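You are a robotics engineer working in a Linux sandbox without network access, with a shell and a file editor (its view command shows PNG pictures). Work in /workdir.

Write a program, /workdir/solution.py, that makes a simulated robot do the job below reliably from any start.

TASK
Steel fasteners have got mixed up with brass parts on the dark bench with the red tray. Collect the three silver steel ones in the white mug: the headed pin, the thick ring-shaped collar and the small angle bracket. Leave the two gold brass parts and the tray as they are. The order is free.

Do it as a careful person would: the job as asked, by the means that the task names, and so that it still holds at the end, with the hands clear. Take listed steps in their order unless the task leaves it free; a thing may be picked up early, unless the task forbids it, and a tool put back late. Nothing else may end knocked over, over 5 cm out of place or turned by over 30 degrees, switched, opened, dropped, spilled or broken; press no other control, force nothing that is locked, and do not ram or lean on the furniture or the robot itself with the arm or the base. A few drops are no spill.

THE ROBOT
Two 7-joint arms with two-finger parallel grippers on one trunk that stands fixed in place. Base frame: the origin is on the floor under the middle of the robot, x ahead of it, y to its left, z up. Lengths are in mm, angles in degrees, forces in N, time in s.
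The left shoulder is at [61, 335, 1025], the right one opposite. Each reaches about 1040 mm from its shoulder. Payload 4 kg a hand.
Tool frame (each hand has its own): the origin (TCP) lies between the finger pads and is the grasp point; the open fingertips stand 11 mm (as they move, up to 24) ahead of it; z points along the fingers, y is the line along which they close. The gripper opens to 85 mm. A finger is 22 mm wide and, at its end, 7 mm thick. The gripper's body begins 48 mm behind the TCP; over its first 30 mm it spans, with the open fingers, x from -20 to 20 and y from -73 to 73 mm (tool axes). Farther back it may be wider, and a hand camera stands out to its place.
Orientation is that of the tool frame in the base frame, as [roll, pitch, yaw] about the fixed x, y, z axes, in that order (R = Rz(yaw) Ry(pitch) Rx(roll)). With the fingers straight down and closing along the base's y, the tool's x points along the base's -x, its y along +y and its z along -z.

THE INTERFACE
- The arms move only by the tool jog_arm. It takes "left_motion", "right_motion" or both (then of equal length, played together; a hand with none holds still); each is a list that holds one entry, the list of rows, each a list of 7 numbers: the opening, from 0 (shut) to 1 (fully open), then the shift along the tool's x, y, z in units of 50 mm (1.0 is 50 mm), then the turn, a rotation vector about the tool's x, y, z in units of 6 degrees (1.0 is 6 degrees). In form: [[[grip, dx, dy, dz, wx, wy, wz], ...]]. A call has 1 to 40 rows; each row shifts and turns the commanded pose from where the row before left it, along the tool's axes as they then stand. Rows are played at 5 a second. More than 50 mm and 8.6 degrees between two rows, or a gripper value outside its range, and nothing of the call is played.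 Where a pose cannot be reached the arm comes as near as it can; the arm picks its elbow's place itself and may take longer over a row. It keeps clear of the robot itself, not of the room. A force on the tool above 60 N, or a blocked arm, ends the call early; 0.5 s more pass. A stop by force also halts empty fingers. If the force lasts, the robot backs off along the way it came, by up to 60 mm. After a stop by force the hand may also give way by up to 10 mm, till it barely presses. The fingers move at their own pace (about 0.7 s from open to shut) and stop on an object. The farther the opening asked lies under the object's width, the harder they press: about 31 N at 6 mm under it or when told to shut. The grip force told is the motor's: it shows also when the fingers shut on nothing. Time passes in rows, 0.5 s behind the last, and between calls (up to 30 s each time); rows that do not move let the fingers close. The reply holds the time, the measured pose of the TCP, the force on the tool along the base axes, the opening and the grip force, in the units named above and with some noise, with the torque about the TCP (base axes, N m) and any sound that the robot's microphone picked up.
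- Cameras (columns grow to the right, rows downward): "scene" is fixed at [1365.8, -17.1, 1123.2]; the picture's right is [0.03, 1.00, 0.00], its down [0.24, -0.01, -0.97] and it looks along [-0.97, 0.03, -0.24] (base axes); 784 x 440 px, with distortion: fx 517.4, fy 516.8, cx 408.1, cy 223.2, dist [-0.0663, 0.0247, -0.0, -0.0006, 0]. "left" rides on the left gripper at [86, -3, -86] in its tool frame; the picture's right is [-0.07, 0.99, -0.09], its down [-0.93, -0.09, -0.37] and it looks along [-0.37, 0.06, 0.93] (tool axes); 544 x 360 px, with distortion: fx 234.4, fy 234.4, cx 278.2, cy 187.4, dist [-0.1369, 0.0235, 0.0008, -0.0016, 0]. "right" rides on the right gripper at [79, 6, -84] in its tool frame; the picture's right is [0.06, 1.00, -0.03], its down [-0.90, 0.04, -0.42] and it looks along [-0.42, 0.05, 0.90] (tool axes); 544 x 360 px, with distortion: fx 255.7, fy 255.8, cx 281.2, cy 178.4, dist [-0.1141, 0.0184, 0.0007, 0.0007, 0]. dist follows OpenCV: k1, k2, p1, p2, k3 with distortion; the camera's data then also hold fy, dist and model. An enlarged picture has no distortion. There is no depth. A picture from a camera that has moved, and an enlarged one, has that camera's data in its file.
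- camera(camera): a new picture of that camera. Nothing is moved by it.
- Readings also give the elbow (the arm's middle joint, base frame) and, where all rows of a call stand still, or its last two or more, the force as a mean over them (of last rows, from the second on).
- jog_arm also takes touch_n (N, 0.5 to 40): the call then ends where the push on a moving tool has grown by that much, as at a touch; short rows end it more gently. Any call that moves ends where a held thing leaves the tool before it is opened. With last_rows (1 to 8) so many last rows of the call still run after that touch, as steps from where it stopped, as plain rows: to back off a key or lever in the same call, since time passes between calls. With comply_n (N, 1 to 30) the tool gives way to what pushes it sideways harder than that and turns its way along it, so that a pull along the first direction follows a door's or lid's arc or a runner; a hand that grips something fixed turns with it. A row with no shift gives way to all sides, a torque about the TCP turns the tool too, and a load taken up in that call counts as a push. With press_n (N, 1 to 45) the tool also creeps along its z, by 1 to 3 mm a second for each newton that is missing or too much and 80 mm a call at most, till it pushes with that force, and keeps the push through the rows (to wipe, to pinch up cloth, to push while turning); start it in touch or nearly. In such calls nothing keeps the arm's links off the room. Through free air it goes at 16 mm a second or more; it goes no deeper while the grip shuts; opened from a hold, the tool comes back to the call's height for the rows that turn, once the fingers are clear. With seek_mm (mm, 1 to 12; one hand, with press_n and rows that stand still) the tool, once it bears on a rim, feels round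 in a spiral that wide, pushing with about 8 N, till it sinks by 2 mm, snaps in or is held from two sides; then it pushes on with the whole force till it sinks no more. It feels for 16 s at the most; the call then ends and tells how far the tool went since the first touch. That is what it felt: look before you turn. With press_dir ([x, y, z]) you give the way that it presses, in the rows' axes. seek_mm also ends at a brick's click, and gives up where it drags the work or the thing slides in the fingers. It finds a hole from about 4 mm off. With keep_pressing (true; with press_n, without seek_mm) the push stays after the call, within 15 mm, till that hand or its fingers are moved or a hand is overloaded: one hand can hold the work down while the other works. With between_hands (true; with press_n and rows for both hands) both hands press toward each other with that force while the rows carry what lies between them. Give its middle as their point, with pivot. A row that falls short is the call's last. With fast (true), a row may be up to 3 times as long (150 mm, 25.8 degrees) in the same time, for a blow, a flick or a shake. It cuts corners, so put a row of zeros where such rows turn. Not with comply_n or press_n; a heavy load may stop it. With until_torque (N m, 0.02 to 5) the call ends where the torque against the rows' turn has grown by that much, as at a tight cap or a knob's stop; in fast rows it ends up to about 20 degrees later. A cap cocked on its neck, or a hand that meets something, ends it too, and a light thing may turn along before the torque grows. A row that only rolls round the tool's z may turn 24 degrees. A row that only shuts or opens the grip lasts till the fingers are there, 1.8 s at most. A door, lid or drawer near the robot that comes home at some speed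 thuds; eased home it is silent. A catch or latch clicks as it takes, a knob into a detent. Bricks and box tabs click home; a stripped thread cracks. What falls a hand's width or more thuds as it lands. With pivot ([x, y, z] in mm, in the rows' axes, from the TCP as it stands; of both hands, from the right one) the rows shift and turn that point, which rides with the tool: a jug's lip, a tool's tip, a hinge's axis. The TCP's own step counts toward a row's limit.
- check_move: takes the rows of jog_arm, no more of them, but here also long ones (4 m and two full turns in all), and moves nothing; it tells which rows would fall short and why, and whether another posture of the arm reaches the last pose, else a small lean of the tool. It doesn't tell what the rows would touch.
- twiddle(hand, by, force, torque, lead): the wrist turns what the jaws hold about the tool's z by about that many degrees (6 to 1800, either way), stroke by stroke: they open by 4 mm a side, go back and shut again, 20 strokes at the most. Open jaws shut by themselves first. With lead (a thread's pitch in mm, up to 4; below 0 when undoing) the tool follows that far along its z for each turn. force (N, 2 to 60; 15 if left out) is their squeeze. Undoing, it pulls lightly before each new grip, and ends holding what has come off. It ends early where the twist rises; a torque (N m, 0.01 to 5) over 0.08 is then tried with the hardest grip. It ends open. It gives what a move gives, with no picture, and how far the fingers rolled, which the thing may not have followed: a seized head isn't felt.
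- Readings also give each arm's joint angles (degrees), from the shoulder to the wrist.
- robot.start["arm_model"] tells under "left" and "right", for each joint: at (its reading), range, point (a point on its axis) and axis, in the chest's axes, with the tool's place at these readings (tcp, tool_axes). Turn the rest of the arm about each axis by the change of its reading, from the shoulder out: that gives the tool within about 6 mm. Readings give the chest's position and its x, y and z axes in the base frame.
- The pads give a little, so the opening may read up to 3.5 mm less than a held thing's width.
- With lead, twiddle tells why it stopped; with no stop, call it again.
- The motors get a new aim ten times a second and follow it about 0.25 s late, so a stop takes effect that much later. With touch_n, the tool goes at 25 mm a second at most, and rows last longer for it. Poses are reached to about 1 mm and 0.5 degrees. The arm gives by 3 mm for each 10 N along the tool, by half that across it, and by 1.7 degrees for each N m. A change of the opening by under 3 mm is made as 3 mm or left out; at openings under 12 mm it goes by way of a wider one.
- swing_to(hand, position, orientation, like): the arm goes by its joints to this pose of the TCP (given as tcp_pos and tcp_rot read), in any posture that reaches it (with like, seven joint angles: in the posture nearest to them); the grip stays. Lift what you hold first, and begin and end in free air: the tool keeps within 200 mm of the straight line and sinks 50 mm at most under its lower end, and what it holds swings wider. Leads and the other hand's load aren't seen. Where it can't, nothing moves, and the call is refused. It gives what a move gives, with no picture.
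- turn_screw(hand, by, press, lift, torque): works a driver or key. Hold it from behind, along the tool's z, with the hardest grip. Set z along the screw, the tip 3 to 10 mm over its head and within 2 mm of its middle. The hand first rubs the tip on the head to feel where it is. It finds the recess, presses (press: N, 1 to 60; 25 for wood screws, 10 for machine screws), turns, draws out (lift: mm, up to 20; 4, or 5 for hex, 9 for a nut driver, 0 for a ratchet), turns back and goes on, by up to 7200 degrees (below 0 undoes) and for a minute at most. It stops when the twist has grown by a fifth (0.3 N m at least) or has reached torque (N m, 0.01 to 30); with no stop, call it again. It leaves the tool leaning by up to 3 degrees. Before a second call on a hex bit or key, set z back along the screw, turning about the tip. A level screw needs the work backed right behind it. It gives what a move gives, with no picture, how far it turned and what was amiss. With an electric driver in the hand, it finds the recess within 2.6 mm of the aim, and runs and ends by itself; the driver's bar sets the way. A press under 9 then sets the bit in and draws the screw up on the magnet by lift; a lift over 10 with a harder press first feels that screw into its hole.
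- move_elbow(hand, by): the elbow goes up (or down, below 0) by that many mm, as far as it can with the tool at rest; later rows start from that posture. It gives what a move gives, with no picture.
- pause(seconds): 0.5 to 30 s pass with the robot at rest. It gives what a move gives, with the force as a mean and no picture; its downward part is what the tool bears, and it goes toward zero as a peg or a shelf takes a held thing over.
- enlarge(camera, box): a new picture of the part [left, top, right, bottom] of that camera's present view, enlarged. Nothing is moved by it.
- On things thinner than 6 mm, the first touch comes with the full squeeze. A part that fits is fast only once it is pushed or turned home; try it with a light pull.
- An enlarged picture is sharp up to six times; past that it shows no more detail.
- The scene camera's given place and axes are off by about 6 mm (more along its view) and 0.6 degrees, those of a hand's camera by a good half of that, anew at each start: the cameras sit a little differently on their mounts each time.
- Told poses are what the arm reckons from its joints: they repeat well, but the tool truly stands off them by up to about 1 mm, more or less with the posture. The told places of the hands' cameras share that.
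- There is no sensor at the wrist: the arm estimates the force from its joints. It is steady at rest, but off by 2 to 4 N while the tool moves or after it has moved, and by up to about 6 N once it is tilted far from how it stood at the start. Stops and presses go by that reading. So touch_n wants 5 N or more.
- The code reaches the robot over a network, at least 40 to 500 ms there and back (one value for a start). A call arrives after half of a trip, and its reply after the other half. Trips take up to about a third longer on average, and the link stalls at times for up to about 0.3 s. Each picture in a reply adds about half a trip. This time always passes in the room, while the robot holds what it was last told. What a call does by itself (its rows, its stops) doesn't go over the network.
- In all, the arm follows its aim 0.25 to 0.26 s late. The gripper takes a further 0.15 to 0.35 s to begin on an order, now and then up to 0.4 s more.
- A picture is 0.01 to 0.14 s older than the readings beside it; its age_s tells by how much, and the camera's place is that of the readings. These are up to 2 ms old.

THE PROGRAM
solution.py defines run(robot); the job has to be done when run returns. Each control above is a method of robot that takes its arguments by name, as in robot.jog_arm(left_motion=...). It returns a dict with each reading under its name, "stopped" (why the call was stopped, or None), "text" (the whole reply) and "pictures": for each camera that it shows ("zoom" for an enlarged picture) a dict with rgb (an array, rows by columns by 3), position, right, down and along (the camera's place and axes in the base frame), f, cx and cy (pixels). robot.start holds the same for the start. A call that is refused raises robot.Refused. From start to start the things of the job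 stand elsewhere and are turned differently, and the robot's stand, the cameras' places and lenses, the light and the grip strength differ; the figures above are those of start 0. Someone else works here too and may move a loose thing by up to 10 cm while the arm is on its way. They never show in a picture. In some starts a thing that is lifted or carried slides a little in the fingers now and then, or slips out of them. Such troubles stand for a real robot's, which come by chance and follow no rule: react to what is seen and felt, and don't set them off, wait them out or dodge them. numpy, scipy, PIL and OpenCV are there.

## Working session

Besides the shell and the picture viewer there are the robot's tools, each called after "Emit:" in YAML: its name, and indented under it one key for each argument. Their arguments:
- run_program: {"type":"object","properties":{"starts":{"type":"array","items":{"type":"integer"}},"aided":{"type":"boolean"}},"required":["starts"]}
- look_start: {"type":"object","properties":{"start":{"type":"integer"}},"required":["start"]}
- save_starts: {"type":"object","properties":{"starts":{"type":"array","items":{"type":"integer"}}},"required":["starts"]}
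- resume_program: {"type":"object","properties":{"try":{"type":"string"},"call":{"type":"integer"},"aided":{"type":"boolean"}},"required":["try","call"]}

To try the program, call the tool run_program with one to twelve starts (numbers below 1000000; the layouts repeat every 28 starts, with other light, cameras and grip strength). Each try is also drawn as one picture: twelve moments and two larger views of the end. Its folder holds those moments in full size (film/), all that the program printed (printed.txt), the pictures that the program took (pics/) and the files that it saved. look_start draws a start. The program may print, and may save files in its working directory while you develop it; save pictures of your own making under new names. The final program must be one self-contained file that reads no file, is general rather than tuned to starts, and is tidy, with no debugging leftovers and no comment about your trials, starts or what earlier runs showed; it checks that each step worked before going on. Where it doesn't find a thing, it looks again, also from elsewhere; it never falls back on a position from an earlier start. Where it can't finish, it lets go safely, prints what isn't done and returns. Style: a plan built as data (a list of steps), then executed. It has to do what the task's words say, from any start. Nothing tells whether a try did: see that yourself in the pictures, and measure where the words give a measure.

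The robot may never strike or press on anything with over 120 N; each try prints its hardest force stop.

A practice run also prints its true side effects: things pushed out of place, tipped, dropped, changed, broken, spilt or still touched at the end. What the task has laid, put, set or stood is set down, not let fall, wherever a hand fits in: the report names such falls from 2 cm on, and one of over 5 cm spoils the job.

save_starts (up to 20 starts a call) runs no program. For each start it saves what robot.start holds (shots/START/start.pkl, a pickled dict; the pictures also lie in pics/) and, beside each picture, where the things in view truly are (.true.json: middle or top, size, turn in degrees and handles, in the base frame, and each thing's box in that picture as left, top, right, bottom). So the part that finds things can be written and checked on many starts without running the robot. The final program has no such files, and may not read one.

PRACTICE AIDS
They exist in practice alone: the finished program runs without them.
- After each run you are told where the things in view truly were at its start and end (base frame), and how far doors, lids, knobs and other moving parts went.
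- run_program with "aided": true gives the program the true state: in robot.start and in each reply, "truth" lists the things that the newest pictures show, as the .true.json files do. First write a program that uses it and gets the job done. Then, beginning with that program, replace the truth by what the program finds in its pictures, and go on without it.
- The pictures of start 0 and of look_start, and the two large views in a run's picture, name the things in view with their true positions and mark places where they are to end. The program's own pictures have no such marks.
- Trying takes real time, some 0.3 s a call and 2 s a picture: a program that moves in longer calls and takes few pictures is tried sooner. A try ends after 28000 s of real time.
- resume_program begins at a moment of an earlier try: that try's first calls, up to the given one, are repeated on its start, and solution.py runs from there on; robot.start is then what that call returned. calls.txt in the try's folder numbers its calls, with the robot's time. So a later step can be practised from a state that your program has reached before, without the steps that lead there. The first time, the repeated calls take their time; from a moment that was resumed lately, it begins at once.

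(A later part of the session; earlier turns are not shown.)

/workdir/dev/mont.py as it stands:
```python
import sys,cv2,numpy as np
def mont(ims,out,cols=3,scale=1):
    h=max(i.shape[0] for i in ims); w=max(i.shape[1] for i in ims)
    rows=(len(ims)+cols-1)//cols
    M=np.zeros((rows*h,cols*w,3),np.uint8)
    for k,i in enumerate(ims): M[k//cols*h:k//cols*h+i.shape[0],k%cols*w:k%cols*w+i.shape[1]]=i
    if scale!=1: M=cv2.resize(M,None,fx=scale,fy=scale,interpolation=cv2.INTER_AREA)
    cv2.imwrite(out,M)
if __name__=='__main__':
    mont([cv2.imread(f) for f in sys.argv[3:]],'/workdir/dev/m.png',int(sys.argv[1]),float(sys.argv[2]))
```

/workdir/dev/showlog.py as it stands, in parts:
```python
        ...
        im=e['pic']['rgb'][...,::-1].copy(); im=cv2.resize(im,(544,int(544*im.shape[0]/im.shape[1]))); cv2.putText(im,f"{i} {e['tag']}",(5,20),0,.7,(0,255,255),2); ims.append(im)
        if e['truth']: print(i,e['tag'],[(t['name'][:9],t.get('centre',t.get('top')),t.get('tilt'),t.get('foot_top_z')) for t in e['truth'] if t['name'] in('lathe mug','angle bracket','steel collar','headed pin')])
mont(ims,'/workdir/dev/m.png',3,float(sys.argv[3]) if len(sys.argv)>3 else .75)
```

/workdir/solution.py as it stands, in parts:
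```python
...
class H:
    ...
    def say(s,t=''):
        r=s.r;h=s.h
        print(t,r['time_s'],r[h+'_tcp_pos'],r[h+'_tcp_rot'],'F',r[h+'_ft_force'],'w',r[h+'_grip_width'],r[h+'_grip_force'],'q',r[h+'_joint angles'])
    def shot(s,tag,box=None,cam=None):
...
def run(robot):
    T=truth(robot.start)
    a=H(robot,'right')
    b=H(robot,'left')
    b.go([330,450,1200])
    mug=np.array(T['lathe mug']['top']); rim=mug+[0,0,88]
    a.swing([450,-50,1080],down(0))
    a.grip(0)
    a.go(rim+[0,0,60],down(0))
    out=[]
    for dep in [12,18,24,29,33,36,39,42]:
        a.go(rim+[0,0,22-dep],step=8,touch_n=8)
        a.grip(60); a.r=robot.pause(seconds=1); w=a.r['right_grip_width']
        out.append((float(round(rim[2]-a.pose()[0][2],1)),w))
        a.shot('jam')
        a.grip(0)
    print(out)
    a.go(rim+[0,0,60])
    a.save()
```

View /workdir/dev/m.png

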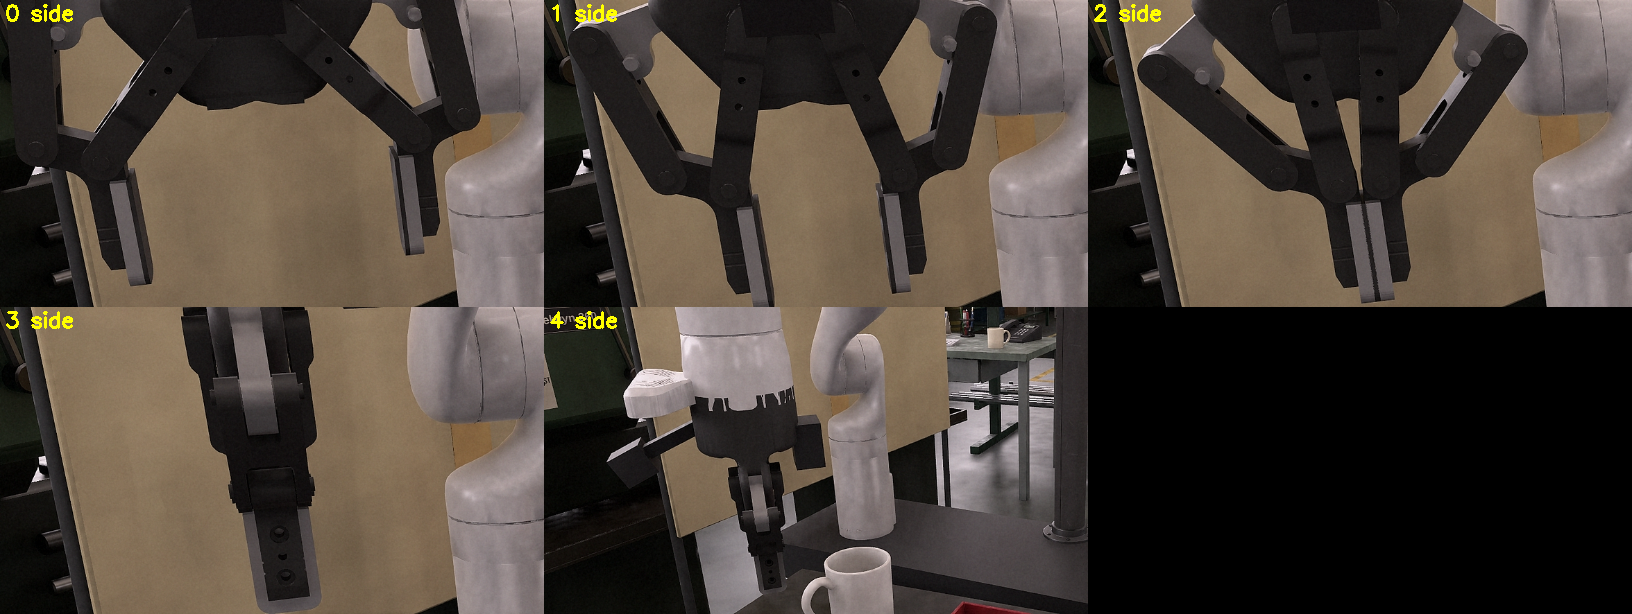

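```bash
mkdir -p /workdir/src && cd /workdir && cat > src/10_base.py <<'EOF'
from dataclasses import dataclass, field, replace
from itertools import product

import cv2
import numpy as np
from scipy.ndimage import map_coordinates
from scipy.optimize import least_squares
from scipy.spatial.transform import Rotation

X, Y, Z = np.eye(3)
FULL_OPEN = 85.0


class Trouble(Exception):
    """A step did not work."""


# ---------------------------------------------------------------- geometry

def turn(vector):
    """Rotation matrix (or matrices) of a rotation vector in degrees."""
    return Rotation.from_rotvec(vector, degrees=True).as_matrix()


def turn_vector(matrix):
    return Rotation.from_matrix(matrix).as_rotvec(degrees=True)


def unit(v):
    return v / np.maximum(np.linalg.norm(v, axis=-1, keepdims=True), 1e-9)


def length(v):
    return np.linalg.norm(v, axis=-1)


def dot(a, b):
    return np.sum(a * b, axis=-1)


def angle(a, b):
    return np.degrees(np.arccos(np.clip(dot(unit(a), unit(b)), -1, 1)))


def swing(a, b):
    """Rotation vector of the shortest turn from direction a to direction b."""
    return unit(np.cross(a, b)) * np.asarray(angle(a, b))[..., None]


def heading(degrees):
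    a = np.radians(degrees)
    return np.stack([np.cos(a), np.sin(a), 0 * a], axis=-1)


def grid(*axes):
    return np.stack(np.meshgrid(*axes, indexing="ij"), axis=-1).reshape(-1, len(axes)).astype(float)


@dataclass(frozen=True, eq=False)
class Pose:
    """A place p and axes R; both may be stacks of many."""
    p: np.ndarray
    R: np.ndarray = field(default_factory=lambda: np.eye(3))

    def __call__(self, points):
        return points @ self.R.T + self.p

    def __matmul__(self, other):
        return Pose(self(other.p), self.R @ other.R)

    def __getitem__(self, index):
        return Pose(self.p[index], self.R[index])

    def inverse(self):
        return Pose(-self.p @ self.R, self.R.T)

    def shifted(self, by):
        return Pose(self.p + by, self.R)

    def at_height(self, z):
        return self.shifted(Z * (z - self.p[2]))

    def nudged(self, six):
        return Pose(self.p + six[:3], turn(six[3:6]) @ self.R)


def attitude(lean, yaw):
    """Tool axes: fingers down, tool x at the heading yaw, then leant by a level rotation vector."""
    return turn(lean) @ turn(np.multiply.outer(yaw, Z)) @ turn(180 * X)


def leans(most, step):
    """Level rotation vectors up to that many degrees."""
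    steps = np.arange(-(most // step), most // step + 1) * step
    vectors = grid(steps, steps, [0])
    return vectors[length(vectors) <= most]

EOF
cat > src/20_arm.py <<'EOF'

# ---------------------------------------------------------------- the arms

def tip_reach(opening):
    """How far the fingertips stand ahead of the TCP; the fingers swing on links of 57.5 mm."""
    return np.sqrt(57.5 ** 2 - (opening / 2 - 5.7) ** 2) - 32.8


class Arm:
    """One arm with its gripper and hand camera."""

    def __init__(self, robot, side):
        self.robot, self.side = robot, side
        self.reply = robot.start
        self.opening = FULL_OPEN
        model = robot.start["arm_model"][side]
        shoulder, elbow, wrist = np.array(model["point"])[[1, 3, 5]]
        self.shoulder = shoulder + robot.start["chest position"]
        self.links = length(elbow - shoulder), length(wrist - elbow), length(model["tcp"] - wrist)
        self.eye = self.pose.inverse() @ camera_pose(robot.start["pictures"][side])
        self.mount_error = np.zeros(6)
        self.calibrated = False

    @property
    def pose(self):
        angles = self.reply[self.side + "_tcp_rot"]
        return Pose(np.array(self.reply[self.side + "_tcp_pos"], float),
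                    Rotation.from_euler("xyz", angles, degrees=True).as_matrix())

    @property
    def width(self):
        return self.reply[self.side + "_grip_width"]

    def reaches(self, poses):
        """Whether poses lie well inside the joints' ranges, with the elbow up."""
        upper, fore, hand = self.links
        x, y, z = np.moveaxis(poses.R, -1, 0)
        span = poses.p - hand * z - self.shoulder
        far, out = length(span)[..., None], unit(span)
        side = unit(np.cross(Z, out))
        cos = np.clip((upper ** 2 + far ** 2 - fore ** 2) / (2 * upper * far), -1, 1)
        forearm = unit(span - upper * (cos * out + np.sqrt(1 - cos ** 2) * np.cross(out, side)))
        bend, twist = angle(forearm, z), angle(np.cross(forearm, z), side)
        roll = np.degrees(np.arctan2(dot(forearm, y), dot(forearm, x)))
        return ((far[..., 0] > 275) & (far[..., 0] < upper + fore - 10) & (span[..., 2] > -90)
                & (bend > 15) & (bend < 110) & (twist < 105) & (abs(roll) < 150))

    def bearing(self, place):
        out = place - self.shoulder
        return np.degrees(np.arctan2(out[..., 1], out[..., 0]))

    def coordinates(self, pose):
        """Place, lean and yaw; the yaw is counted so that the wrist never has to pass its stop."""
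        lean = swing(-Z, pose.R[:, 2])
        x = turn(-lean) @ pose.R[:, 0]
        ahead = self.bearing(pose.p - self.links[2] * pose.R[:, 2])
        return np.r_[pose.p, lean, ahead + (np.degrees(np.arctan2(x[1], x[0])) - ahead + 180) % 360 - 180]

    def between(self, start, goal, step, twist, eased=True):
        """Poses from start to goal, at most step mm and twist degrees apart."""
        first = self.coordinates(start)
        change = self.coordinates(goal) - first
        count = max(length(change[:3]) / step, (length(change[3:6]) + abs(change[6])) / twist)
        count = int(count * np.pi / 2) + 2 if eased else int(count) + 1
        share = np.arange(1, count + 1) / count
        if eased:
            share = (1 - np.cos(np.pi * share)) / 2
        return [Pose(c[:3], attitude(c[3:6], c[6])) for c in first + np.outer(share, change)]

    def rows(self, goals, step, twist, eased=True):
        rows, here = [], self.pose
        for goal in goals:
            for there in self.between(here, goal, step, twist, eased):
                move = here.inverse() @ there
                rows.append(np.r_[self.opening / FULL_OPEN, move.p / 50, turn_vector(move.R) / 6].tolist())
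                here = there
        return rows

    def play(self, rows, **options):
        """Plays rows; gives the reason if they were stopped."""
        for first in range(0, len(rows), 40):
            self.reply = self.robot.jog_arm(**{self.side + "_motion": [rows[first:first + 40]]}, **options)
            if self.reply["stopped"]:
                return self.reply["stopped"]
        return None

    def can_follow(self, goals):
        rows = self.rows(goals, 150, 30, eased=False)
        try:
            told = self.robot.check_move(**{self.side + "_motion": [rows[:40]]})
        except self.robot.Refused:
            return False
        if "would fall short" in told["text"]: print("CHECK", told["text"][:300])  # DEV
        return "would fall short" not in told["text"]

    def rest(self):
        return [[self.opening / FULL_OPEN] + [0.0] * 6] * 2

    def move(self, *goals, step=40.0, exact=False):
        stopped = self.play(self.rows(goals, step, 8.4) + self.rest())
        for _ in range(2):
            if exact and not stopped and 0.35 < length(self.pose.p - goals[-1].p) < 6:
                stopped = self.play(self.rows(goals[-1:], step, 8.4) + self.rest())
        if stopped:
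            raise Trouble(f"the {self.side} arm {stopped}")
        miss = self.pose.inverse() @ goals[-1]
        if length(miss.p) > 6 or length(turn_vector(miss.R)) > 3:
            raise Trouble(f"the {self.side} arm fell short by {length(miss.p):.0f} mm")

    def feel(self, goal, step=3.0):
        """Moves slowly to goal; False if something stops the tool twice at the same place."""
        for _ in range(5):
            before = self.pose.p
            if not self.play(self.rows([goal], step, 3, eased=False), touch_n=6):
                return True
            print("TOUCH", self.pose.p, goal.p, self.reply["stopped"][:90], self.reply[self.side + "_ft_force"])  # DEV
            if length(self.pose.p - before) < 1.5:
                break
        return False

    def grip(self, opening):
        """Drives the fingers to an opening and gives the width at which they come to rest."""
        self.opening = float(np.clip(opening, 0, FULL_OPEN))
        self.play(self.rest())
        for _ in range(3):
            before = self.width
            if abs(before - self.opening) < 0.7:
                break
            self.reply = self.robot.pause(seconds=0.5)
            if abs(self.width - before) < 0.7:
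                break
        return self.width

    def unwind(self, goal):
        """Goes by the joints to a posture with the elbow up and the wrist in mid range."""
        first_axis = self.robot.start["arm_model"][self.side]["axis"][0][2]
        self.reply = self.robot.swing_to(
            hand=self.side, position=goal.p.tolist(),
            orientation=Rotation.from_matrix(goal.R).as_euler("xyz", degrees=True).tolist(),
            like=[float(first_axis * self.bearing(goal.p)), 15, 0, 85, 0, 60, 0])

    def look(self, at=None, radius=0.0):
        """A picture from the hand; with a place, an enlarged one of what lies round it."""
        if at is None:
            return View(self.robot.camera(camera=self.side)["pictures"][self.side], self)
        lens = View(self.robot.start["pictures"][self.side])
        local = (self.pose @ self.eye).inverse()(at)
        middle = lens.pixels(local)
        half = max(lens.focal[0] * radius * length(local) / local[2] ** 2, 32) * np.array([1.5, 1])
        box = np.clip([middle - half, middle + half], 0, lens.size).astype(int)
        if (box[1] - box[0]).min() < 32:
            return self.look()
        return View(self.robot.enlarge(camera=self.side, box=box.ravel().tolist())["pictures"]["zoom"], self)

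EOF
cat > src/15_view.py <<'EOF'

# ---------------------------------------------------------------- pictures

def camera_pose(picture):
    axes = np.column_stack([picture["right"], picture["down"], picture["along"]])
    return Pose(np.array(picture["position"], float), Rotation.from_matrix(axes).as_matrix())


class View:
    """A picture with its camera."""

    def __init__(self, picture, arm=None):
        self.rgb = np.asarray(picture["rgb"], np.float32)
        self.size = np.array(self.rgb.shape[1::-1])
        self.focal = np.array([picture["f"], picture.get("fy", picture["f"])])
        self.centre = np.array([picture["cx"], picture["cy"]])
        self.dist = np.array(picture.get("dist", np.zeros(5)), float)
        self.told = camera_pose(picture)
        self.arm = arm

    def pixels(self, local):
        """Where points given in the camera's frame show; those out of its field land far outside."""
        x, y = np.moveaxis(local[..., :2] / np.maximum(local[..., 2:], 1.0), -1, 0)
        k1, k2, p1, p2, k3 = self.dist
        r = np.minimum(x * x + y * y, 4.0)
        radial = 1 + r * (k1 + r * (k2 + r * k3))
        bent = np.stack([x * radial + 2 * p1 * x * y + p2 * (r + 2 * x * x),
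                         y * radial + 2 * p2 * x * y + p1 * (r + 2 * y * y)], axis=-1)
        return bent * self.focal + self.centre

EOF
cat > dev/rec.py <<'EOF'

import pickle, time, traceback
np.set_printoptions(precision=1, suppress=True, linewidth=150)
class Rec:
    """dev: records all pictures with the arms' state and the truth"""
    def __init__(s, robot):
        s._r=robot; s.start=robot.start; s.Refused=robot.Refused; s.last=robot.start; s.tag=''; s.truth=robot.start.get('truth')
        s.log=[dict(tag='start',start=robot.start)]
    def __getattr__(s,name):
        def call(**k):
            r=getattr(s._r,name)(**k)
            if 'left_tcp_pos' in r: s.last=r
            if r.get('truth'): s.truth=r['truth']
            for l in r['text'].split('\n'):
                if 'sound' in l or 'heard' in l: print('SOUND',s.last['time_s'],l[:150])
            if name in('camera','enlarge'):
                tag=s.tag or '/'.join(f.name for f in traceback.extract_stack()[-5:-2])
                s.log.append(dict(tag=tag,cam=k['camera'],pic=list(r['pictures'].values())[0],truth=r.get('truth'),zoom=name=='enlarge',state={a:b for a,b in s.last.items() if a not in('pictures','text','truth','arm_model')}))
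            return r
        return call
    def T(s): return {x['name']:x for x in s.truth}
    def save(s): pickle.dump(s.log,open('log_all.pkl','wb'))
EOF
cat > dev/collect.py <<'EOF'

def view_poses(arm,target,dist,most=40):
    L=leans(most,10); yaws=np.arange(-180,180,20)
    R=attitude(np.repeat(L,len(yaws),0),np.tile(yaws,len(L)))
    P=Pose(target-R@arm.eye(unit(np.array([0,-0.2,1]))*dist),R)
    return P[arm.reaches(P)&(P.p[:,2]>target[2]+(130 if dist>250 else 60))]
def sight(arm,P,target): return unit(P.p+P.R@arm.eye.p-target)
def say(a,t=''): print(t,a.reply['time_s'],a.pose.p,a.coordinates(a.pose)[3:],a.reply[a.side+'_joint angles'],a.width)
def go(a,g,**k):
    z=max(a.pose.p[2],g.p[2],920)
    path=[g] if min(a.pose.p[2],g.p[2])>900 else [a.pose.at_height(max(a.pose.p[2],905)),g.at_height(max(g.p[2],905)),g]
    if not a.can_follow(path): return False
    a.move(*path,**k); return True
def pair(robot,a,c,tag,dist=215,rad=50):
    P=view_poses(a,c,dist,50); P=P[P.p[:,2]>890]; s=sight(a,P,c); robot.tag=tag
    if not len(s): return
    for want in (unit(Z+0.35*Y),unit(Z-0.35*Y)):
        cost=angle(s,want)+0.1*length(turn_vector(a.pose.R.T@P.R))
        if go(a,P[np.argmin(cost)]): a.look(); a.look(c,rad)
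def run(robot):
    robot=Rec(robot)
    try: work(robot)
    finally: robot.save()
def work(robot):
    T=robot.T(); arms={s:Arm(robot,s) for s in('left','right')}
    rng=np.random.default_rng(int(robot.start['left_tcp_pos'][0]*10))
    mug=np.array(T['lathe mug']['top']); pin=np.array(T['headed pin']['centre']); yaw=T['headed pin']['yaw']
    tray=pin+30*heading(yaw+90)-[0,0,10]
    robot.tag='over'
    for s,sg in(('left',1),('right',-1)):
        a=arms[s]; far=tray[0]>600
        g=Pose(np.array([560 if far else 400,sg*260,1130.]),attitude(-Y*(35 if far else 15),0))
        a.unwind(g); say(a,'unwound'); a.look()
    a=arms['left' if mug[1]>tray[1] else 'right']; b=arms['right' if a.side=='left' else 'left']
    b.move(Pose(np.array([330,np.sign(b.shoulder[1])*430,1200.]),attitude(0*X,0))); say(b,'park')
    P=view_poses(a,tray,300); ok=angle(sight(a,P,tray),Z)<42; P=P[ok]; print(len(P.p))
    chosen=[np.argmin(angle(sight(a,P,tray),Z)+0.1*length(turn_vector(a.pose.R.T@P.R)))]
    def dist(i): return np.hypot(2.5*length(P.R[:,:,2]-P.R[i,:,2]),length(P.R[:,:,0]-P.R[i,:,0]))
    for _ in range(7): chosen.append(np.argmax(np.min([dist(i) for i in chosen],0)))
    chosen=chosen[:1]+sorted(chosen[1:],key=lambda i:a.coordinates(P[i])[6])
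    robot.tag='cal'
    for i in chosen:
        if go(a,P[i]): say(a,'cal %.1f'%length(a.pose.p-P[i].p)); a.look()
    pair(robot,a,mug+[0,0,88],'mug',190,60)
    names=['angle bracket','headed pin','steel collar']
    for n in names: pair(robot,a,np.array(T[n]['centre']),n)
    if far: return
    for n in names:
        T=robot.T(); c=np.array(T[n]['centre'])
        if n=='angle bracket':
            R=attitude(0*X,(yaw+90)%180-90+(180 if (yaw+90)%180-90<0 else 0)); tip=c+19*heading(yaw+90); w=2
        else: R=attitude(-12*heading(a.bearing(c)+90),a.bearing(c)); tip=c+[0,0,-1 if n=='steel collar' else 8]; w=36 if n=='steel collar' else 14
        g=Pose(tip-R[:,2]*tip_reach(w),R); a.opening=w+22
        if not go(a,g.shifted(30*Z),exact=True): continue
        a.feel(g,5); a.grip(0); robot.tag='held '+n
        try:
            a.move(g.shifted(130*Z)); a.look(); a.look(a.pose(30*Z),45)
            onbench=rng.random()<0.6
            spot=(np.array([tray[0]+(-50 if mug[0]>tray[0] else 50),tray[1]-185,0]) if onbench else tray+25*heading(yaw+90))+rng.uniform(-15,15,3)
            spot[2]=tray[2]+115
            go(a,Pose(spot,attitude(rng.uniform(15,35)*heading(a.bearing(spot)-90+rng.uniform(-60,60)),a.bearing(spot)+rng.uniform(-80,80))))
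            a.look(); a.look(a.pose(30*Z),45)
        except Trouble as e: print(e)
        a.grip(85)
    P=view_poses(a,(tray+mug)/2,380); s=sight(a,P,(tray+mug)/2); robot.tag='survey2'
    for want in (unit(Z+0.3*Y),unit(Z-0.3*Y)):
        if go(a,P[np.argmin(angle(s,want)+0.15*angle(P.R[:,:,0],X))]): a.look()
    T=robot.T()
    for n in names:
        print(T.get(n))
        if n in T and T[n]['centre'][2]>700: pair(robot,a,np.array(T[n]['centre']),'2'+n)
EOF
cat src/10_base.py src/15_view.py src/20_arm.py dev/rec.py dev/collect.py > solution.py
```

```text
(no output)
```

Emit:
run_program:
  starts: [3,8]
  aided: true

```text
start 3: the program ran to its end; ended at 114 s after 54 calls; force stops 0; side effects: none; picture: runs/007_start3/film.png
truly, at the start (base frame, mm): steel collar middle [805.0, -191.0, 768.0], turned 92.0 degrees; lathe mug top [661.0, 182.0, 762.0], turned -18.0 degrees; headed pin middle [862.0, -109.0, 779.0], turned 92.0 degrees; angle bracket middle [798.0, -31.0, 771.0], turned 92.0 degrees; piercing punch middle [465.0, -188.0, 874.0], turned 47.0 degrees; piercing punch middle [443.0, -72.0, 874.0], turned 98.0 degrees; piercing punch middle [383.0, -278.0, 874.0], turned 62.0 degrees; piercing punch middle [460.0, 68.0, 874.0], turned 75.0 degrees; piercing punch middle [352.0, 165.0, 874.0], turned 112.0 degrees; piercing punch middle [374.0, -27.0, 874.0], turned -125.0 degrees; piercing punch middle [467.0, 279.0, 874.0], turned 63.0 degrees; piercing punch middle [391.0, -369.0, 874.0], turned -102.0 degrees; piercing punch middle [478.0, -425.0, 874.0], turned 139.0 degrees; mug middle [678.0, 176.0, 803.0], turned -18.0 degrees
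truly, at the end (base frame, mm): steel collar middle [805.0, -191.0, 768.0], turned 92.0 degrees; lathe mug top [661.0, 182.0, 762.0], turned -18.0 degrees; headed pin middle [862.0, -109.0, 779.0], turned 92.0 degrees; angle bracket middle [798.0, -31.0, 771.0], turned 92.0 degrees; red press tray middle [832.0, -110.0, 770.0], turned 92.0 degrees; hexagon spacer middle [873.0, -23.0, 774.0], turned 92.0 degrees; brass bush middle [880.0, -188.0, 771.0], turned 92.0 degrees; mug middle [678.0, 176.0, 803.0], turned -18.0 degrees; piercing punch middle [391.0, -369.0, 874.0], turned -102.0 degrees; piercing punch middle [478.0, -425.0, 874.0], turned 139.0 degrees; piercing punch middle [383.0, -278.0, 874.0], turned 62.0 degrees; piercing punch middle [465.0, -188.0, 874.0], turned 47.0 degrees; piercing punch middle [443.0, -72.0, 874.0], turned 98.0 degrees; piercing punch middle [460.0, 68.0, 874.0], turned 75.0 degrees; piercing punch middle [374.0, -27.0, 874.0], turned -125.0 degrees
unwound 8.9 [ 559.9  260.5 1130.3] [  0.  -35.1   0.    0. ] [16.1, 2.7, 4.3, 98.5, 9.4, 44.6, -16.5] 85.3
unwound 18.2 [ 559.7 -260.  1130. ] [ -0.2 -35.2   0.    0.1] [18.2, 2.7, 6.3, 98.7, 9.7, 44.5, -16.8] 85.3
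park 22.9 [ 330.8 -430.4 1199.7] [ 0.4  0.2 -0.   0.1] [10.2, -3.6, 28.6, 81.4, 1.5, 102.1, 18.8] 85.3
69
cal 1.4 28.4 [ 736.3 -111.   949.2] [  0.1 -30.    0.    0. ] [40.8, 61.2, 2.9, 30.5, 17.9, 65.7, -44.1] 85.3
cal 1.2 38.3 [755.5 -74.7 955.7] [ -10.   -19.8    0.  -179.7] [26.4, 64.6, -26.7, 21.6, 27.7, 73.9, 143.4] 85.3
cal 0.6 43.4 [758.5 -14.8 934.1] [ -30.2  -20.3    0.  -140.5] [4.0, 56.2, -35.2, 56.6, 10.3, 42.4, 117.2] 85.3
cal 1.0 48.8 [ 728.9 -117.9  946. ] [  -0.1  -29.8    0.  -100.1] [40.9, 61.2, 0.0, 31.2, 20.8, 65.7, 54.3] 85.3
cal 0.7 54.9 [770.7 -14.8 938.8] [-29.9 -20.3   0.  -39.7] [11.3, 54.3, -16.2, 52.8, -11.9, 45.4, 28.4] 85.3
cal 0.3 60.5 [771.8  -5.1 933.7] [-29.9 -19.6   0.   39.8] [16.4, 53.5, -0.6, 53.2, -29.5, 48.4, -41.5] 85.3
cal 0.6 65.1 [ 704.  -102.6  928. ] [ -0.2 -40.2   0.   59.9] [62.0, 55.9, 42.4, 62.4, -11.4, 38.2, -97.8] 85.3
cal 0.7 70.0 [760.9 -67.3 956.4] [ -9.9 -19.9   0.   99.9] [35.7, 63.8, 33.5, 22.4, -31.0, 74.9, -123.2] 85.3

start 8: the program ran to its end; ended at 225 s after 125 calls; force stops 0; side effects: none; picture: runs/007_start8/film.png
truly, at the start (base frame, mm): steel collar middle [332.0, 144.0, 759.0], turned -90.0 degrees; lathe mug top [318.0, -206.0, 753.0], turned -28.0 degrees; headed pin middle [272.0, 64.0, 770.0], turned -90.0 degrees; angle bracket middle [332.0, -16.0, 762.0], turned -90.0 degrees; mug middle [334.0, -215.0, 793.0], turned -28.0 degrees; red press tray middle [302.0, 64.0, 761.0], turned -90.0 degrees; brass bush middle [257.0, 144.0, 762.0], turned -90.0 degrees; hexagon spacer middle [258.0, -21.0, 765.0], turned -90.0 degrees; piercing punch middle [759.0, 158.0, 865.0], turned -62.0 degrees; piercing punch middle [759.0, 55.0, 865.0], turned -104.0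 degrees
truly, at the end (base frame, mm): steel collar middle [254.0, -163.0, 755.0], turned -76.0 degrees; lathe mug top [318.0, -206.0, 753.0], turned -28.0 degrees; headed pin middle [273.0, 70.0, 770.0], turned -120.0 degrees; angle bracket middle [335.0, -15.0, 762.0], turned -90.0 degrees; mug middle [334.0, -215.0, 793.0], turned -28.0 degrees; hexagon spacer middle [258.0, -21.0, 765.0], turned -90.0 degrees; red press tray middle [302.0, 64.0, 761.0], turned -90.0 degrees; brass bush middle [257.0, 144.0, 762.0], turned -90.0 degrees
unwound 8.5 [ 400.   259.8 1130.3] [ -0.  -15.    0.   -0.1] [2.2, -6.0, -10.8, 98.4, 2.3, 72.8, -13.4] 85.1
unwound 17.1 [ 400.  -259.4 1129.7] [ -0.2 -15.    0.    0.3] [2.7, -5.9, -10.8, 98.5, 2.7, 72.8, -13.7] 85.1
park 20.0 [ 329.5  430.2 1199.5] [ 0.1  0.2 -0.   0.3] [-9.9, -2.9, 9.8, 81.2, 0.7, 101.9, 19.5] 85.1
506
cal 2.6 24.8 [245.   91.9 969.3] [  0.1 -10.2   0.  -20.1] [49.4, 26.4, -34.2, 93.2, 27.1, 65.3, -112.3] 85.1
cal 0.7 30.5 [324.9 -19.9 958.7] [  30.4   -0.1    0.  -100.1] [-0.2, 13.3, -35.5, 121.6, -31.8, 34.1, -108.9] 85.1
cal 1.6 35.2 [410.   98.7 943.7] [ -0.   30.3   0.  -60.2] [32.3, 59.3, -26.8, 40.4, -0.3, 103.5, -111.1] 85.1
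cal 0.5 40.9 [340.6 -38.1 948.3] [29.9 20.3 -0.  20.1] [-21.9, 43.5, -68.2, 105.9, 4.7, 51.7, -20.9] 85.1
cal 1.0 46.6 [315.5 112.7 970.9] [-19.7   9.6   0.   80.1] [43.8, 56.8, -52.6, 48.4, 35.3, 110.0, -1.2] 85.1
cal 1.6 52.4 [243.1 -39.8 942.9] [ 19.5 -19.9   0.  139.7] [-12.5, 20.7, -95.5, 136.6, 66.1, 39.9, 9.3] 85.1
cal 1.5 56.7 [424.  -28.6 914.2] [ 19.9  29.9  -0.  160.1] [-10.9, 76.5, -92.6, 77.7, 42.1, 87.7, 91.5] 85.1
cal 1.5 61.6 [257.5 154.8 952.7] [-29.9 -19.9   0.  180. ] [67.1, 59.2, -42.5, 49.0, 52.0, 114.1, 84.2] 85.1
the right arm stopped in row 6 (right hand): the held thing left the tool; the commanded pose is now the measured one
SOUND 147.7 heard: thud
the right arm stopped in row 8 (right hand): the held thing left the tool; the commanded pose is now the measured one
SOUND 171.7 heard: thud
{'name': 'angle bracket', 'centre': [335.0, -15.0, 762.0], 'size': [52.0, 40.0, 24.0], 'yaw': -90.0, 'tilt': 0, 'foot_top_z': [750.0, 774.0]}
{'name': 'headed pin', 'centre': [273.0, 70.0, 770.0], 'size': [26.0, 26.0, 40.0], 'yaw': -120.0, 'tilt': 0, 'foot_top_z': [750.0, 790.0]}
{'name': 'steel collar', 'centre': [254.0, -163.0, 755.0], 'size': [36.0, 36.0, 18.0], 'yaw': -76.0, 'tilt': 0, 'foot_top_z': [746.0, 764.0]}
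```

```bash
cd /workdir && cat > dev/showlog.py <<'EOF'
import sys,pickle,glob,cv2,re
sys.path.insert(0,'/workdir/dev')
from mont import mont
ims=[]
for d in sys.argv[1].split(','):
  L=pickle.load(open('/workdir/runs/'+d+'/log_all.pkl','rb'))
  for i,e in enumerate(L):
    if i and re.search(sys.argv[2],f"{i} {e['tag']}{' Z' if e['zoom'] else ''}"):
        im=e['pic']['rgb'][...,::-1].copy(); im=cv2.resize(im,(544,int(544*im.shape[0]/im.shape[1]))); cv2.putText(im,f"{i} {e['tag'][-40:]}",(5,20),0,.7,(0,255,255),2); ims.append(im)
mont(ims,'/workdir/dev/m.png',int(sys.argv[4]) if len(sys.argv)>4 else 4,float(sys.argv[3]) if len(sys.argv)>3 else .6)
EOF
python3 dev/showlog.py 007_start3,007_start8 'over|^(3|5|9|10) cal|^[12]\d .* Z|2steel.*Z' 0.5 6
```

```text
(no output)
```

View /workdir/dev/m.png

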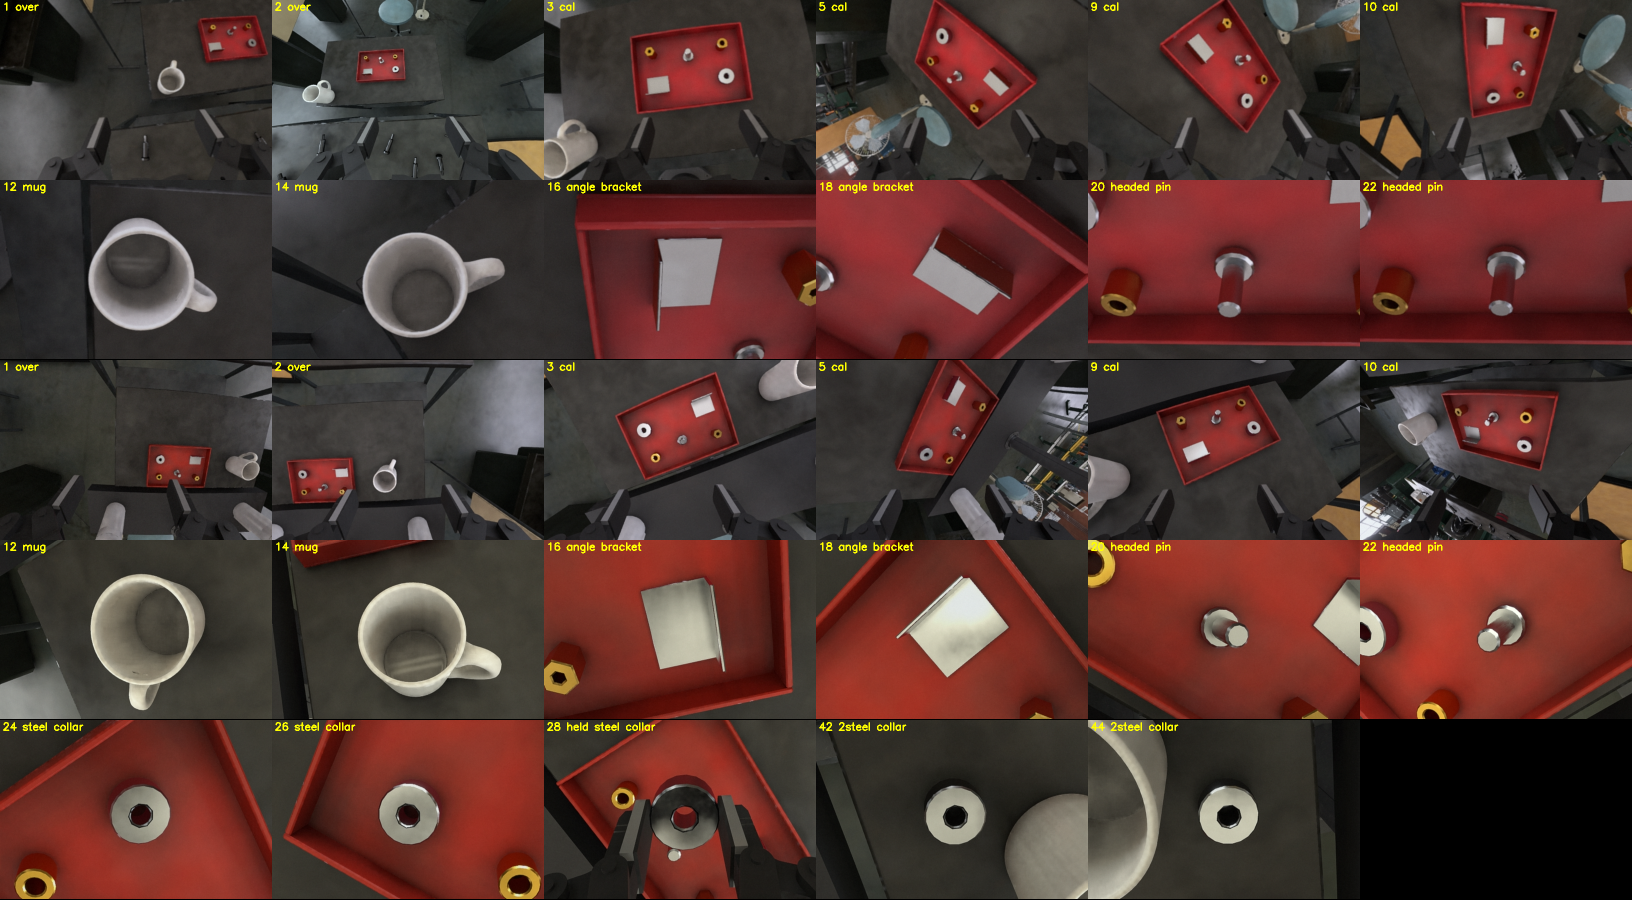

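```bash
cd /workdir && sed -i "s/^def say(a,t=''): print/def say(a,t=''): return; print/; s/^        print(T.get(n))$/        print(n,T.get(n,{}).get('tilt'),T.get(n,{}).get('foot_top_z'))/; s/rng.uniform(15,35)\*heading/rng.uniform(35,55)*heading/; s/a.bearing(spot)-90+rng.uniform(-60,60)/a.bearing(spot)-90+rng.choice([-1,1])*rng.uniform(50,90)/; s/spot\[2\]=tray\[2\]+115/spot[2]=tray[2]+135/" dev/collect.py && cat src/10_base.py src/15_view.py src/20_arm.py dev/rec.py dev/collect.py > solution.py
```

```text
(no output)
```

Emit:
run_program:
  starts: [6,10,11,12,14]
  aided: true

```text
start 6: the program ran to its end; ended at 182 s after 105 calls; force stops 0; side effects: none; picture: runs/008_start6/film.png
truly, at the start (base frame, mm): steel collar middle [459.0, 206.0, 756.0], turned -88.0 degrees; lathe mug top [411.0, -247.0, 750.0], turned -47.0 degrees; headed pin middle [402.0, 124.0, 767.0], turned -88.0 degrees; angle bracket middle [465.0, 46.0, 759.0], turned -88.0 degrees; brass bush middle [384.0, 203.0, 759.0], turned -88.0 degrees; red press tray middle [432.0, 125.0, 758.0], turned -88.0 degrees; mug middle [423.0, -260.0, 790.0], turned -47.0 degrees; hexagon spacer middle [390.0, 38.0, 762.0], turned -88.0 degrees
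truly, at the end (base frame, mm): steel collar middle [558.0, -25.0, 752.0], turned 122.0 degrees; lathe mug top [411.0, -247.0, 750.0], turned -47.0 degrees; headed pin middle [468.0, 123.0, 767.0], turned -132.0 degrees; angle bracket middle [482.0, -90.0, 744.0], turned -49.0 degrees; red press tray middle [432.0, 125.0, 758.0], turned -88.0 degrees; hexagon spacer middle [390.0, 38.0, 762.0], turned -88.0 degrees; brass bush middle [384.0, 203.0, 759.0], turned -88.0 degrees; mug middle [423.0, -260.0, 790.0], turned -47.0 degrees; piercing punch middle [786.0, 302.0, 862.0], turned -63.0 degrees; piercing punch middle [852.0, 128.0, 862.0], turned -64.0 degrees; piercing punch middle [823.0, -99.0, 862.0], turned 98.0 degrees
372
SOUND 112.8 heard: thud
SOUND 136.2 heard: thud
SOUND 161.5 heard: thud
angle bracket 150 [724.0, 765.0]
headed pin 0 [747.0, 787.0]
steel collar 180 [743.0, 761.0]

start 10: the program ran to its end; ended at 236 s after 116 calls; force stops 0; side effects: fit bracket on the floor; pin on the floor; picture: runs/008_start10/film.png
truly, at the start (base frame, mm): steel collar middle [399.0, 171.0, 767.0], turned -83.0 degrees; lathe mug top [541.0, -219.0, 761.0], turned 54.0 degrees; headed pin middle [348.0, 84.0, 778.0], turned -83.0 degrees; angle bracket middle [417.0, 12.0, 770.0], turned -83.0 degrees; mug middle [552.0, -204.0, 801.0], turned 54.0 degrees; brass bush middle [324.0, 162.0, 770.0], turned -83.0 degrees; hexagon spacer middle [343.0, -2.0, 773.0], turned -83.0 degrees; red press tray middle [378.0, 88.0, 769.0], turned -83.0 degrees
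truly, at the end (base frame, mm): steel collar middle [381.0, -66.0, 763.0], turned -128.0 degrees; lathe mug top [541.0, -219.0, 761.0], turned 54.0 degrees; headed pin middle [211.0, -575.0, 14.0], turned 78.0 degrees; angle bracket middle [38.0, -326.0, 16.0], turned -156.0 degrees; mug middle [552.0, -204.0, 801.0], turned 54.0 degrees; hexagon spacer middle [343.0, -2.0, 773.0], turned -83.0 degrees; red press tray middle [378.0, 88.0, 769.0], turned -83.0 degrees; brass bush middle [324.0, 162.0, 770.0], turned -83.0 degrees
438
SOUND 201.2 heard: thud, thud
SOUND 225.5 heard: thud, thud
angle bracket 0 [4.0, 28.0]
headed pin 101 [-7.0, 36.0]
steel collar 0 [754.0, 772.0]

start 11: the program ran to its end; ended at 198 s after 96 calls; force stops 0; side effects: none; picture: runs/008_start11/film.png
truly, at the start (base frame, mm): steel collar middle [303.0, 213.0, 758.0], turned -88.0 degrees; lathe mug top [260.0, -142.0, 752.0], turned -51.0 degrees; headed pin middle [246.0, 132.0, 769.0], turned -88.0 degrees; angle bracket middle [308.0, 53.0, 761.0], turned -88.0 degrees; mug middle [271.0, -156.0, 793.0], turned -51.0 degrees; brass bush middle [228.0, 211.0, 761.0], turned -88.0 degrees; red press tray middle [276.0, 133.0, 760.0], turned -88.0 degrees; hexagon spacer middle [233.0, 46.0, 764.0], turned -88.0 degrees
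truly, at the end (base frame, mm): steel collar middle [335.0, -40.0, 754.0], turned -72.0 degrees; lathe mug top [260.0, -142.0, 752.0], turned -51.0 degrees; headed pin middle [293.0, 130.0, 769.0], turned 10.0 degrees; angle bracket middle [309.0, 54.0, 761.0], turned -88.0 degrees; red press tray middle [276.0, 133.0, 760.0], turned -88.0 degrees; hexagon spacer middle [233.0, 46.0, 764.0], turned -88.0 degrees; brass bush middle [228.0, 211.0, 761.0], turned -88.0 degrees; mug middle [271.0, -156.0, 793.0], turned -51.0 degrees
422
the right arm stopped in row 6 (right hand): the held thing left the tool; the commanded pose is now the measured one
SOUND 146.1 heard: thud
SOUND 172.5 heard: thud
angle bracket 0 [749.0, 773.0]
headed pin 0 [749.0, 789.0]
steel collar 0 [745.0, 763.0]

start 12: the program ran to its end; ended at 192 s after 117 calls; force stops 0; side effects: none; picture: runs/008_start12/film.png
truly, at the start (base frame, mm): steel collar middle [432.0, 239.0, 772.0], turned -85.0 degrees; lathe mug top [477.0, -171.0, 766.0], turned -157.0 degrees; headed pin middle [379.0, 154.0, 783.0], turned -85.0 degrees; angle bracket middle [446.0, 79.0, 775.0], turned -85.0 degrees; mug middle [460.0, -178.0, 807.0], turned -157.0 degrees; brass bush middle [357.0, 232.0, 775.0], turned -85.0 degrees; red press tray middle [409.0, 156.0, 774.0], turned -85.0 degrees; hexagon spacer middle [372.0, 68.0, 778.0], turned -85.0 degrees
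truly, at the end (base frame, mm): steel collar middle [431.0, 239.0, 772.0], turned -81.0 degrees; lathe mug top [477.0, -171.0, 766.0], turned -157.0 degrees; headed pin middle [378.0, 155.0, 783.0], turned -78.0 degrees; angle bracket middle [449.0, 80.0, 775.0], turned -85.0 degrees; brass bush middle [357.0, 232.0, 775.0], turned -85.0 degrees; red press tray middle [409.0, 156.0, 774.0], turned -85.0 degrees; hexagon spacer middle [372.0, 68.0, 778.0], turned -85.0 degrees; mug middle [460.0, -178.0, 807.0], turned -157.0 degrees; piercing punch middle [791.0, 88.0, 879.0], turned -89.0 degrees
353
the right arm stopped in row 8 (right hand): the held thing left the tool; the commanded pose is now the measured one
SOUND 141.4 heard: thud
the right arm stopped in row 8 (right hand): the held thing left the tool; the commanded pose is now the measured one
the right arm stopped in row 5 (right hand): the held thing left the tool; the commanded pose is now the measured one
angle bracket 0 [763.0, 787.0]
headed pin 0 [763.0, 803.0]
steel collar 0 [763.0, 781.0]

start 14: the program ran to its end; ended at 100 s after 61 calls; force stops 0; side effects: none; picture: runs/008_start14/film.png
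truly, at the start (base frame, mm): steel collar middle [742.0, -200.0, 772.0], turned 92.0 degrees; lathe mug top [793.0, 233.0, 766.0], turned -179.0 degrees; headed pin middle [799.0, -118.0, 783.0], turned 92.0 degrees; angle bracket middle [737.0, -40.0, 775.0], turned 92.0 degrees; piercing punch middle [388.0, -170.0, 878.0], turned -116.0 degrees; piercing punch middle [326.0, -265.0, 878.0], turned 134.0 degrees; piercing punch middle [336.0, -53.0, 878.0], turned 79.0 degrees; piercing punch middle [387.0, 65.0, 878.0], turned 73.0 degrees; piercing punch middle [412.0, 169.0, 878.0], turned -71.0 degrees; piercing punch middle [305.0, 37.0, 878.0], turned 15.0 degrees; piercing punch middle [406.0, 286.0, 878.0], turned 38.0 degrees; piercing punch middle [295.0, 392.0, 878.0], turned 113.0 degrees
truly, at the end (base frame, mm): steel collar middle [742.0, -200.0, 772.0], turned 92.0 degrees; lathe mug top [793.0, 233.0, 766.0], turned -179.0 degrees; headed pin middle [799.0, -118.0, 783.0], turned 92.0 degrees; angle bracket middle [737.0, -40.0, 775.0], turned 92.0 degrees; red press tray middle [770.0, -119.0, 774.0], turned 92.0 degrees; brass bush middle [817.0, -198.0, 775.0], turned 92.0 degrees; hexagon spacer middle [811.0, -33.0, 778.0], turned 92.0 degrees; piercing punch middle [388.0, -170.0, 878.0], turned -116.0 degrees; piercing punch middle [326.0, -265.0, 878.0], turned 134.0 degrees; piercing punch middle [336.0, -53.0, 878.0], turned 79.0 degrees; piercing punch middle [387.0, 65.0, 878.0], turned 73.0 degrees; mug middle [775.0, 233.0, 806.0], turned -179.0 degrees
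115
```

```bash
cd /workdir && sed -n 50,110p runs/008_start10/calls.txt | tr '\n' ';' | sed 's/ s jog_arm/j/g'; echo; sed -n 50,75p runs/008_start12/calls.txt | tr '\n' ';' | sed 's/ s jog_arm/j/g'; python3 - <<'EOF'
import pickle
L=pickle.load(open('/workdir/runs/008_start10/log_all.pkl','rb'))
for i,e in enumerate(L):
    if i>24 and not e['zoom']: print(i,e['tag'],e['state']['time_s'],e['state']['right_tcp_pos'],e['state']['right_tcp_rot'],[(t['name'][:7],t['centre']) for t in e['truth'] if t['name'] in('angle bracket','headed pin','steel collar')])
EOF
python3 dev/showlog.py 008_start10,008_start6 'held.*Z|survey2|2.*bracket Z' 0.5 6
```

```text
50 118.4j;51 123.0j;52 123.0 s camera;53 123.2 s enlarge;54 123.3 s check_move;55 127.7j;56 127.8 s camera;57 128.0 s enlarge;58 128.1 s check_move;59 134.1j;60 134.2 s camera;61 134.4 s enlarge;62 134.5 s check_move;63 143.1j;64 145.5j;65 145.6 s camera;66 145.7 s enlarge;67 145.9 s check_move;68 154.5j;69 156.9j;70 158.3j;71 160.1j;72 161.8j;73 162.9 s pause;74 165.3j;75 165.4 s camera;76 165.6 s enlarge;77 165.7 s check_move;78 172.9j;79 173.0 s camera;80 173.2 s enlarge;81 175.2j;82 175.3 s check_move;83 182.1j;84 183.5j;85 184.9j;86 186.7j;87 188.3j;88 189.4 s pause;89 191.8j;90 191.8 s camera;91 192.0 s enlarge;92 192.2 s check_move;93 198.9j;94 199.0 s camera;95 199.2 s enlarge;96 201.2j;97 201.3 s check_move;98 209.5j;99 210.9j;100 212.7j;101 214.5j;102 215.6 s pause;103 218.0j;104 218.1 s camera;105 218.2 s enlarge;106 218.4 s check_move;107 223.4j;108 223.5 s camera;109 223.6 s enlarge;110 225.5j;
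50 96.6 s enlarge;51 96.7 s check_move;52 99.9j;53 100.0 s camera;54 100.1 s enlarge;55 100.3 s check_move;56 105.1j;57 105.2 s camera;58 105.3 s enlarge;59 105.5 s check_move;60 110.1j;61 110.2 s camera;62 110.3 s enlarge;63 110.4 s check_move;64 117.2j;65 118.6j;66 120.7j;67 122.1j;68 123.2 s pause;69 125.1j;70 127.1j;71 127.2 s check_move;72 132.2j;73 133.5j;74 134.9j;75 136.9j;25 steel collar 145.5 [399.4, 175.3, 891.7] [178.1, 9.7, -100.2] [('steel c', [399.0, 171.0, 767.0]), ('headed ', [348.0, 84.0, 778.0]), ('angle b', [417.0, 12.0, 770.0])]
27 held angle bracket 165.3 [435.6, 15.0, 925.1] [179.9, 0.0, 96.9] [('steel c', [399.0, 171.0, 767.0]), ('headed ', [348.0, 84.0, 778.0]), ('angle b', [417.0, 12.0, 900.0])]
29 held angle bracket 172.9 [338.5, -99.7, 902.1] [-150.7, 31.3, -9.7] [('steel c', [399.0, 171.0, 767.0]), ('headed ', [348.0, 84.0, 778.0]), ('angle b', [337.0, -71.0, 892.0])]
31 held headed pin 191.8 [344.9, 79.9, 940.3] [-180.0, -12.3, 55.7] [('steel c', [399.0, 171.0, 767.0]), ('headed ', [349.0, 85.0, 907.0]), ('angle b', [274.0, -102.0, 766.0])]
33 held headed pin 198.9 [318.0, -107.5, 902.7] [-166.0, -51.6, -44.4] [('steel c', [399.0, 171.0, 767.0]), ('headed ', [341.0, -119.0, 881.0]), ('angle b', [274.0, -102.0, 766.0])]
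35 held steel collar 218.0 [395.3, 166.5, 918.9] [180.0, -12.1, 55.9] [('steel c', [399.0, 170.0, 897.0]), ('headed ', [211.0, -575.0, 14.0]), ('angle b', [273.0, -101.0, 766.0])]
37 held steel collar 223.4 [323.6, -106.9, 903.0] [-160.6, -42.9, 102.0] [('steel c', [314.0, -94.0, 887.0]), ('headed ', [211.0, -575.0, 14.0]), ('angle b', [273.0, -101.0, 766.0])]
39 survey2 232.5 [425.8, -14.9, 1040.6] [167.6, -5.8, 20.9] [('steel c', [381.0, -66.0, 763.0]), ('headed ', [211.0, -575.0, 14.0]), ('angle b', [38.0, -326.0, 16.0])]
40 survey2 236.0 [427.3, -165.3, 1027.9] [-160.0, -9.9, -1.6] [('steel c', [381.0, -66.0, 763.0]), ('headed ', [211.0, -575.0, 14.0]), ('angle b', [38.0, -326.0, 16.0])]
```

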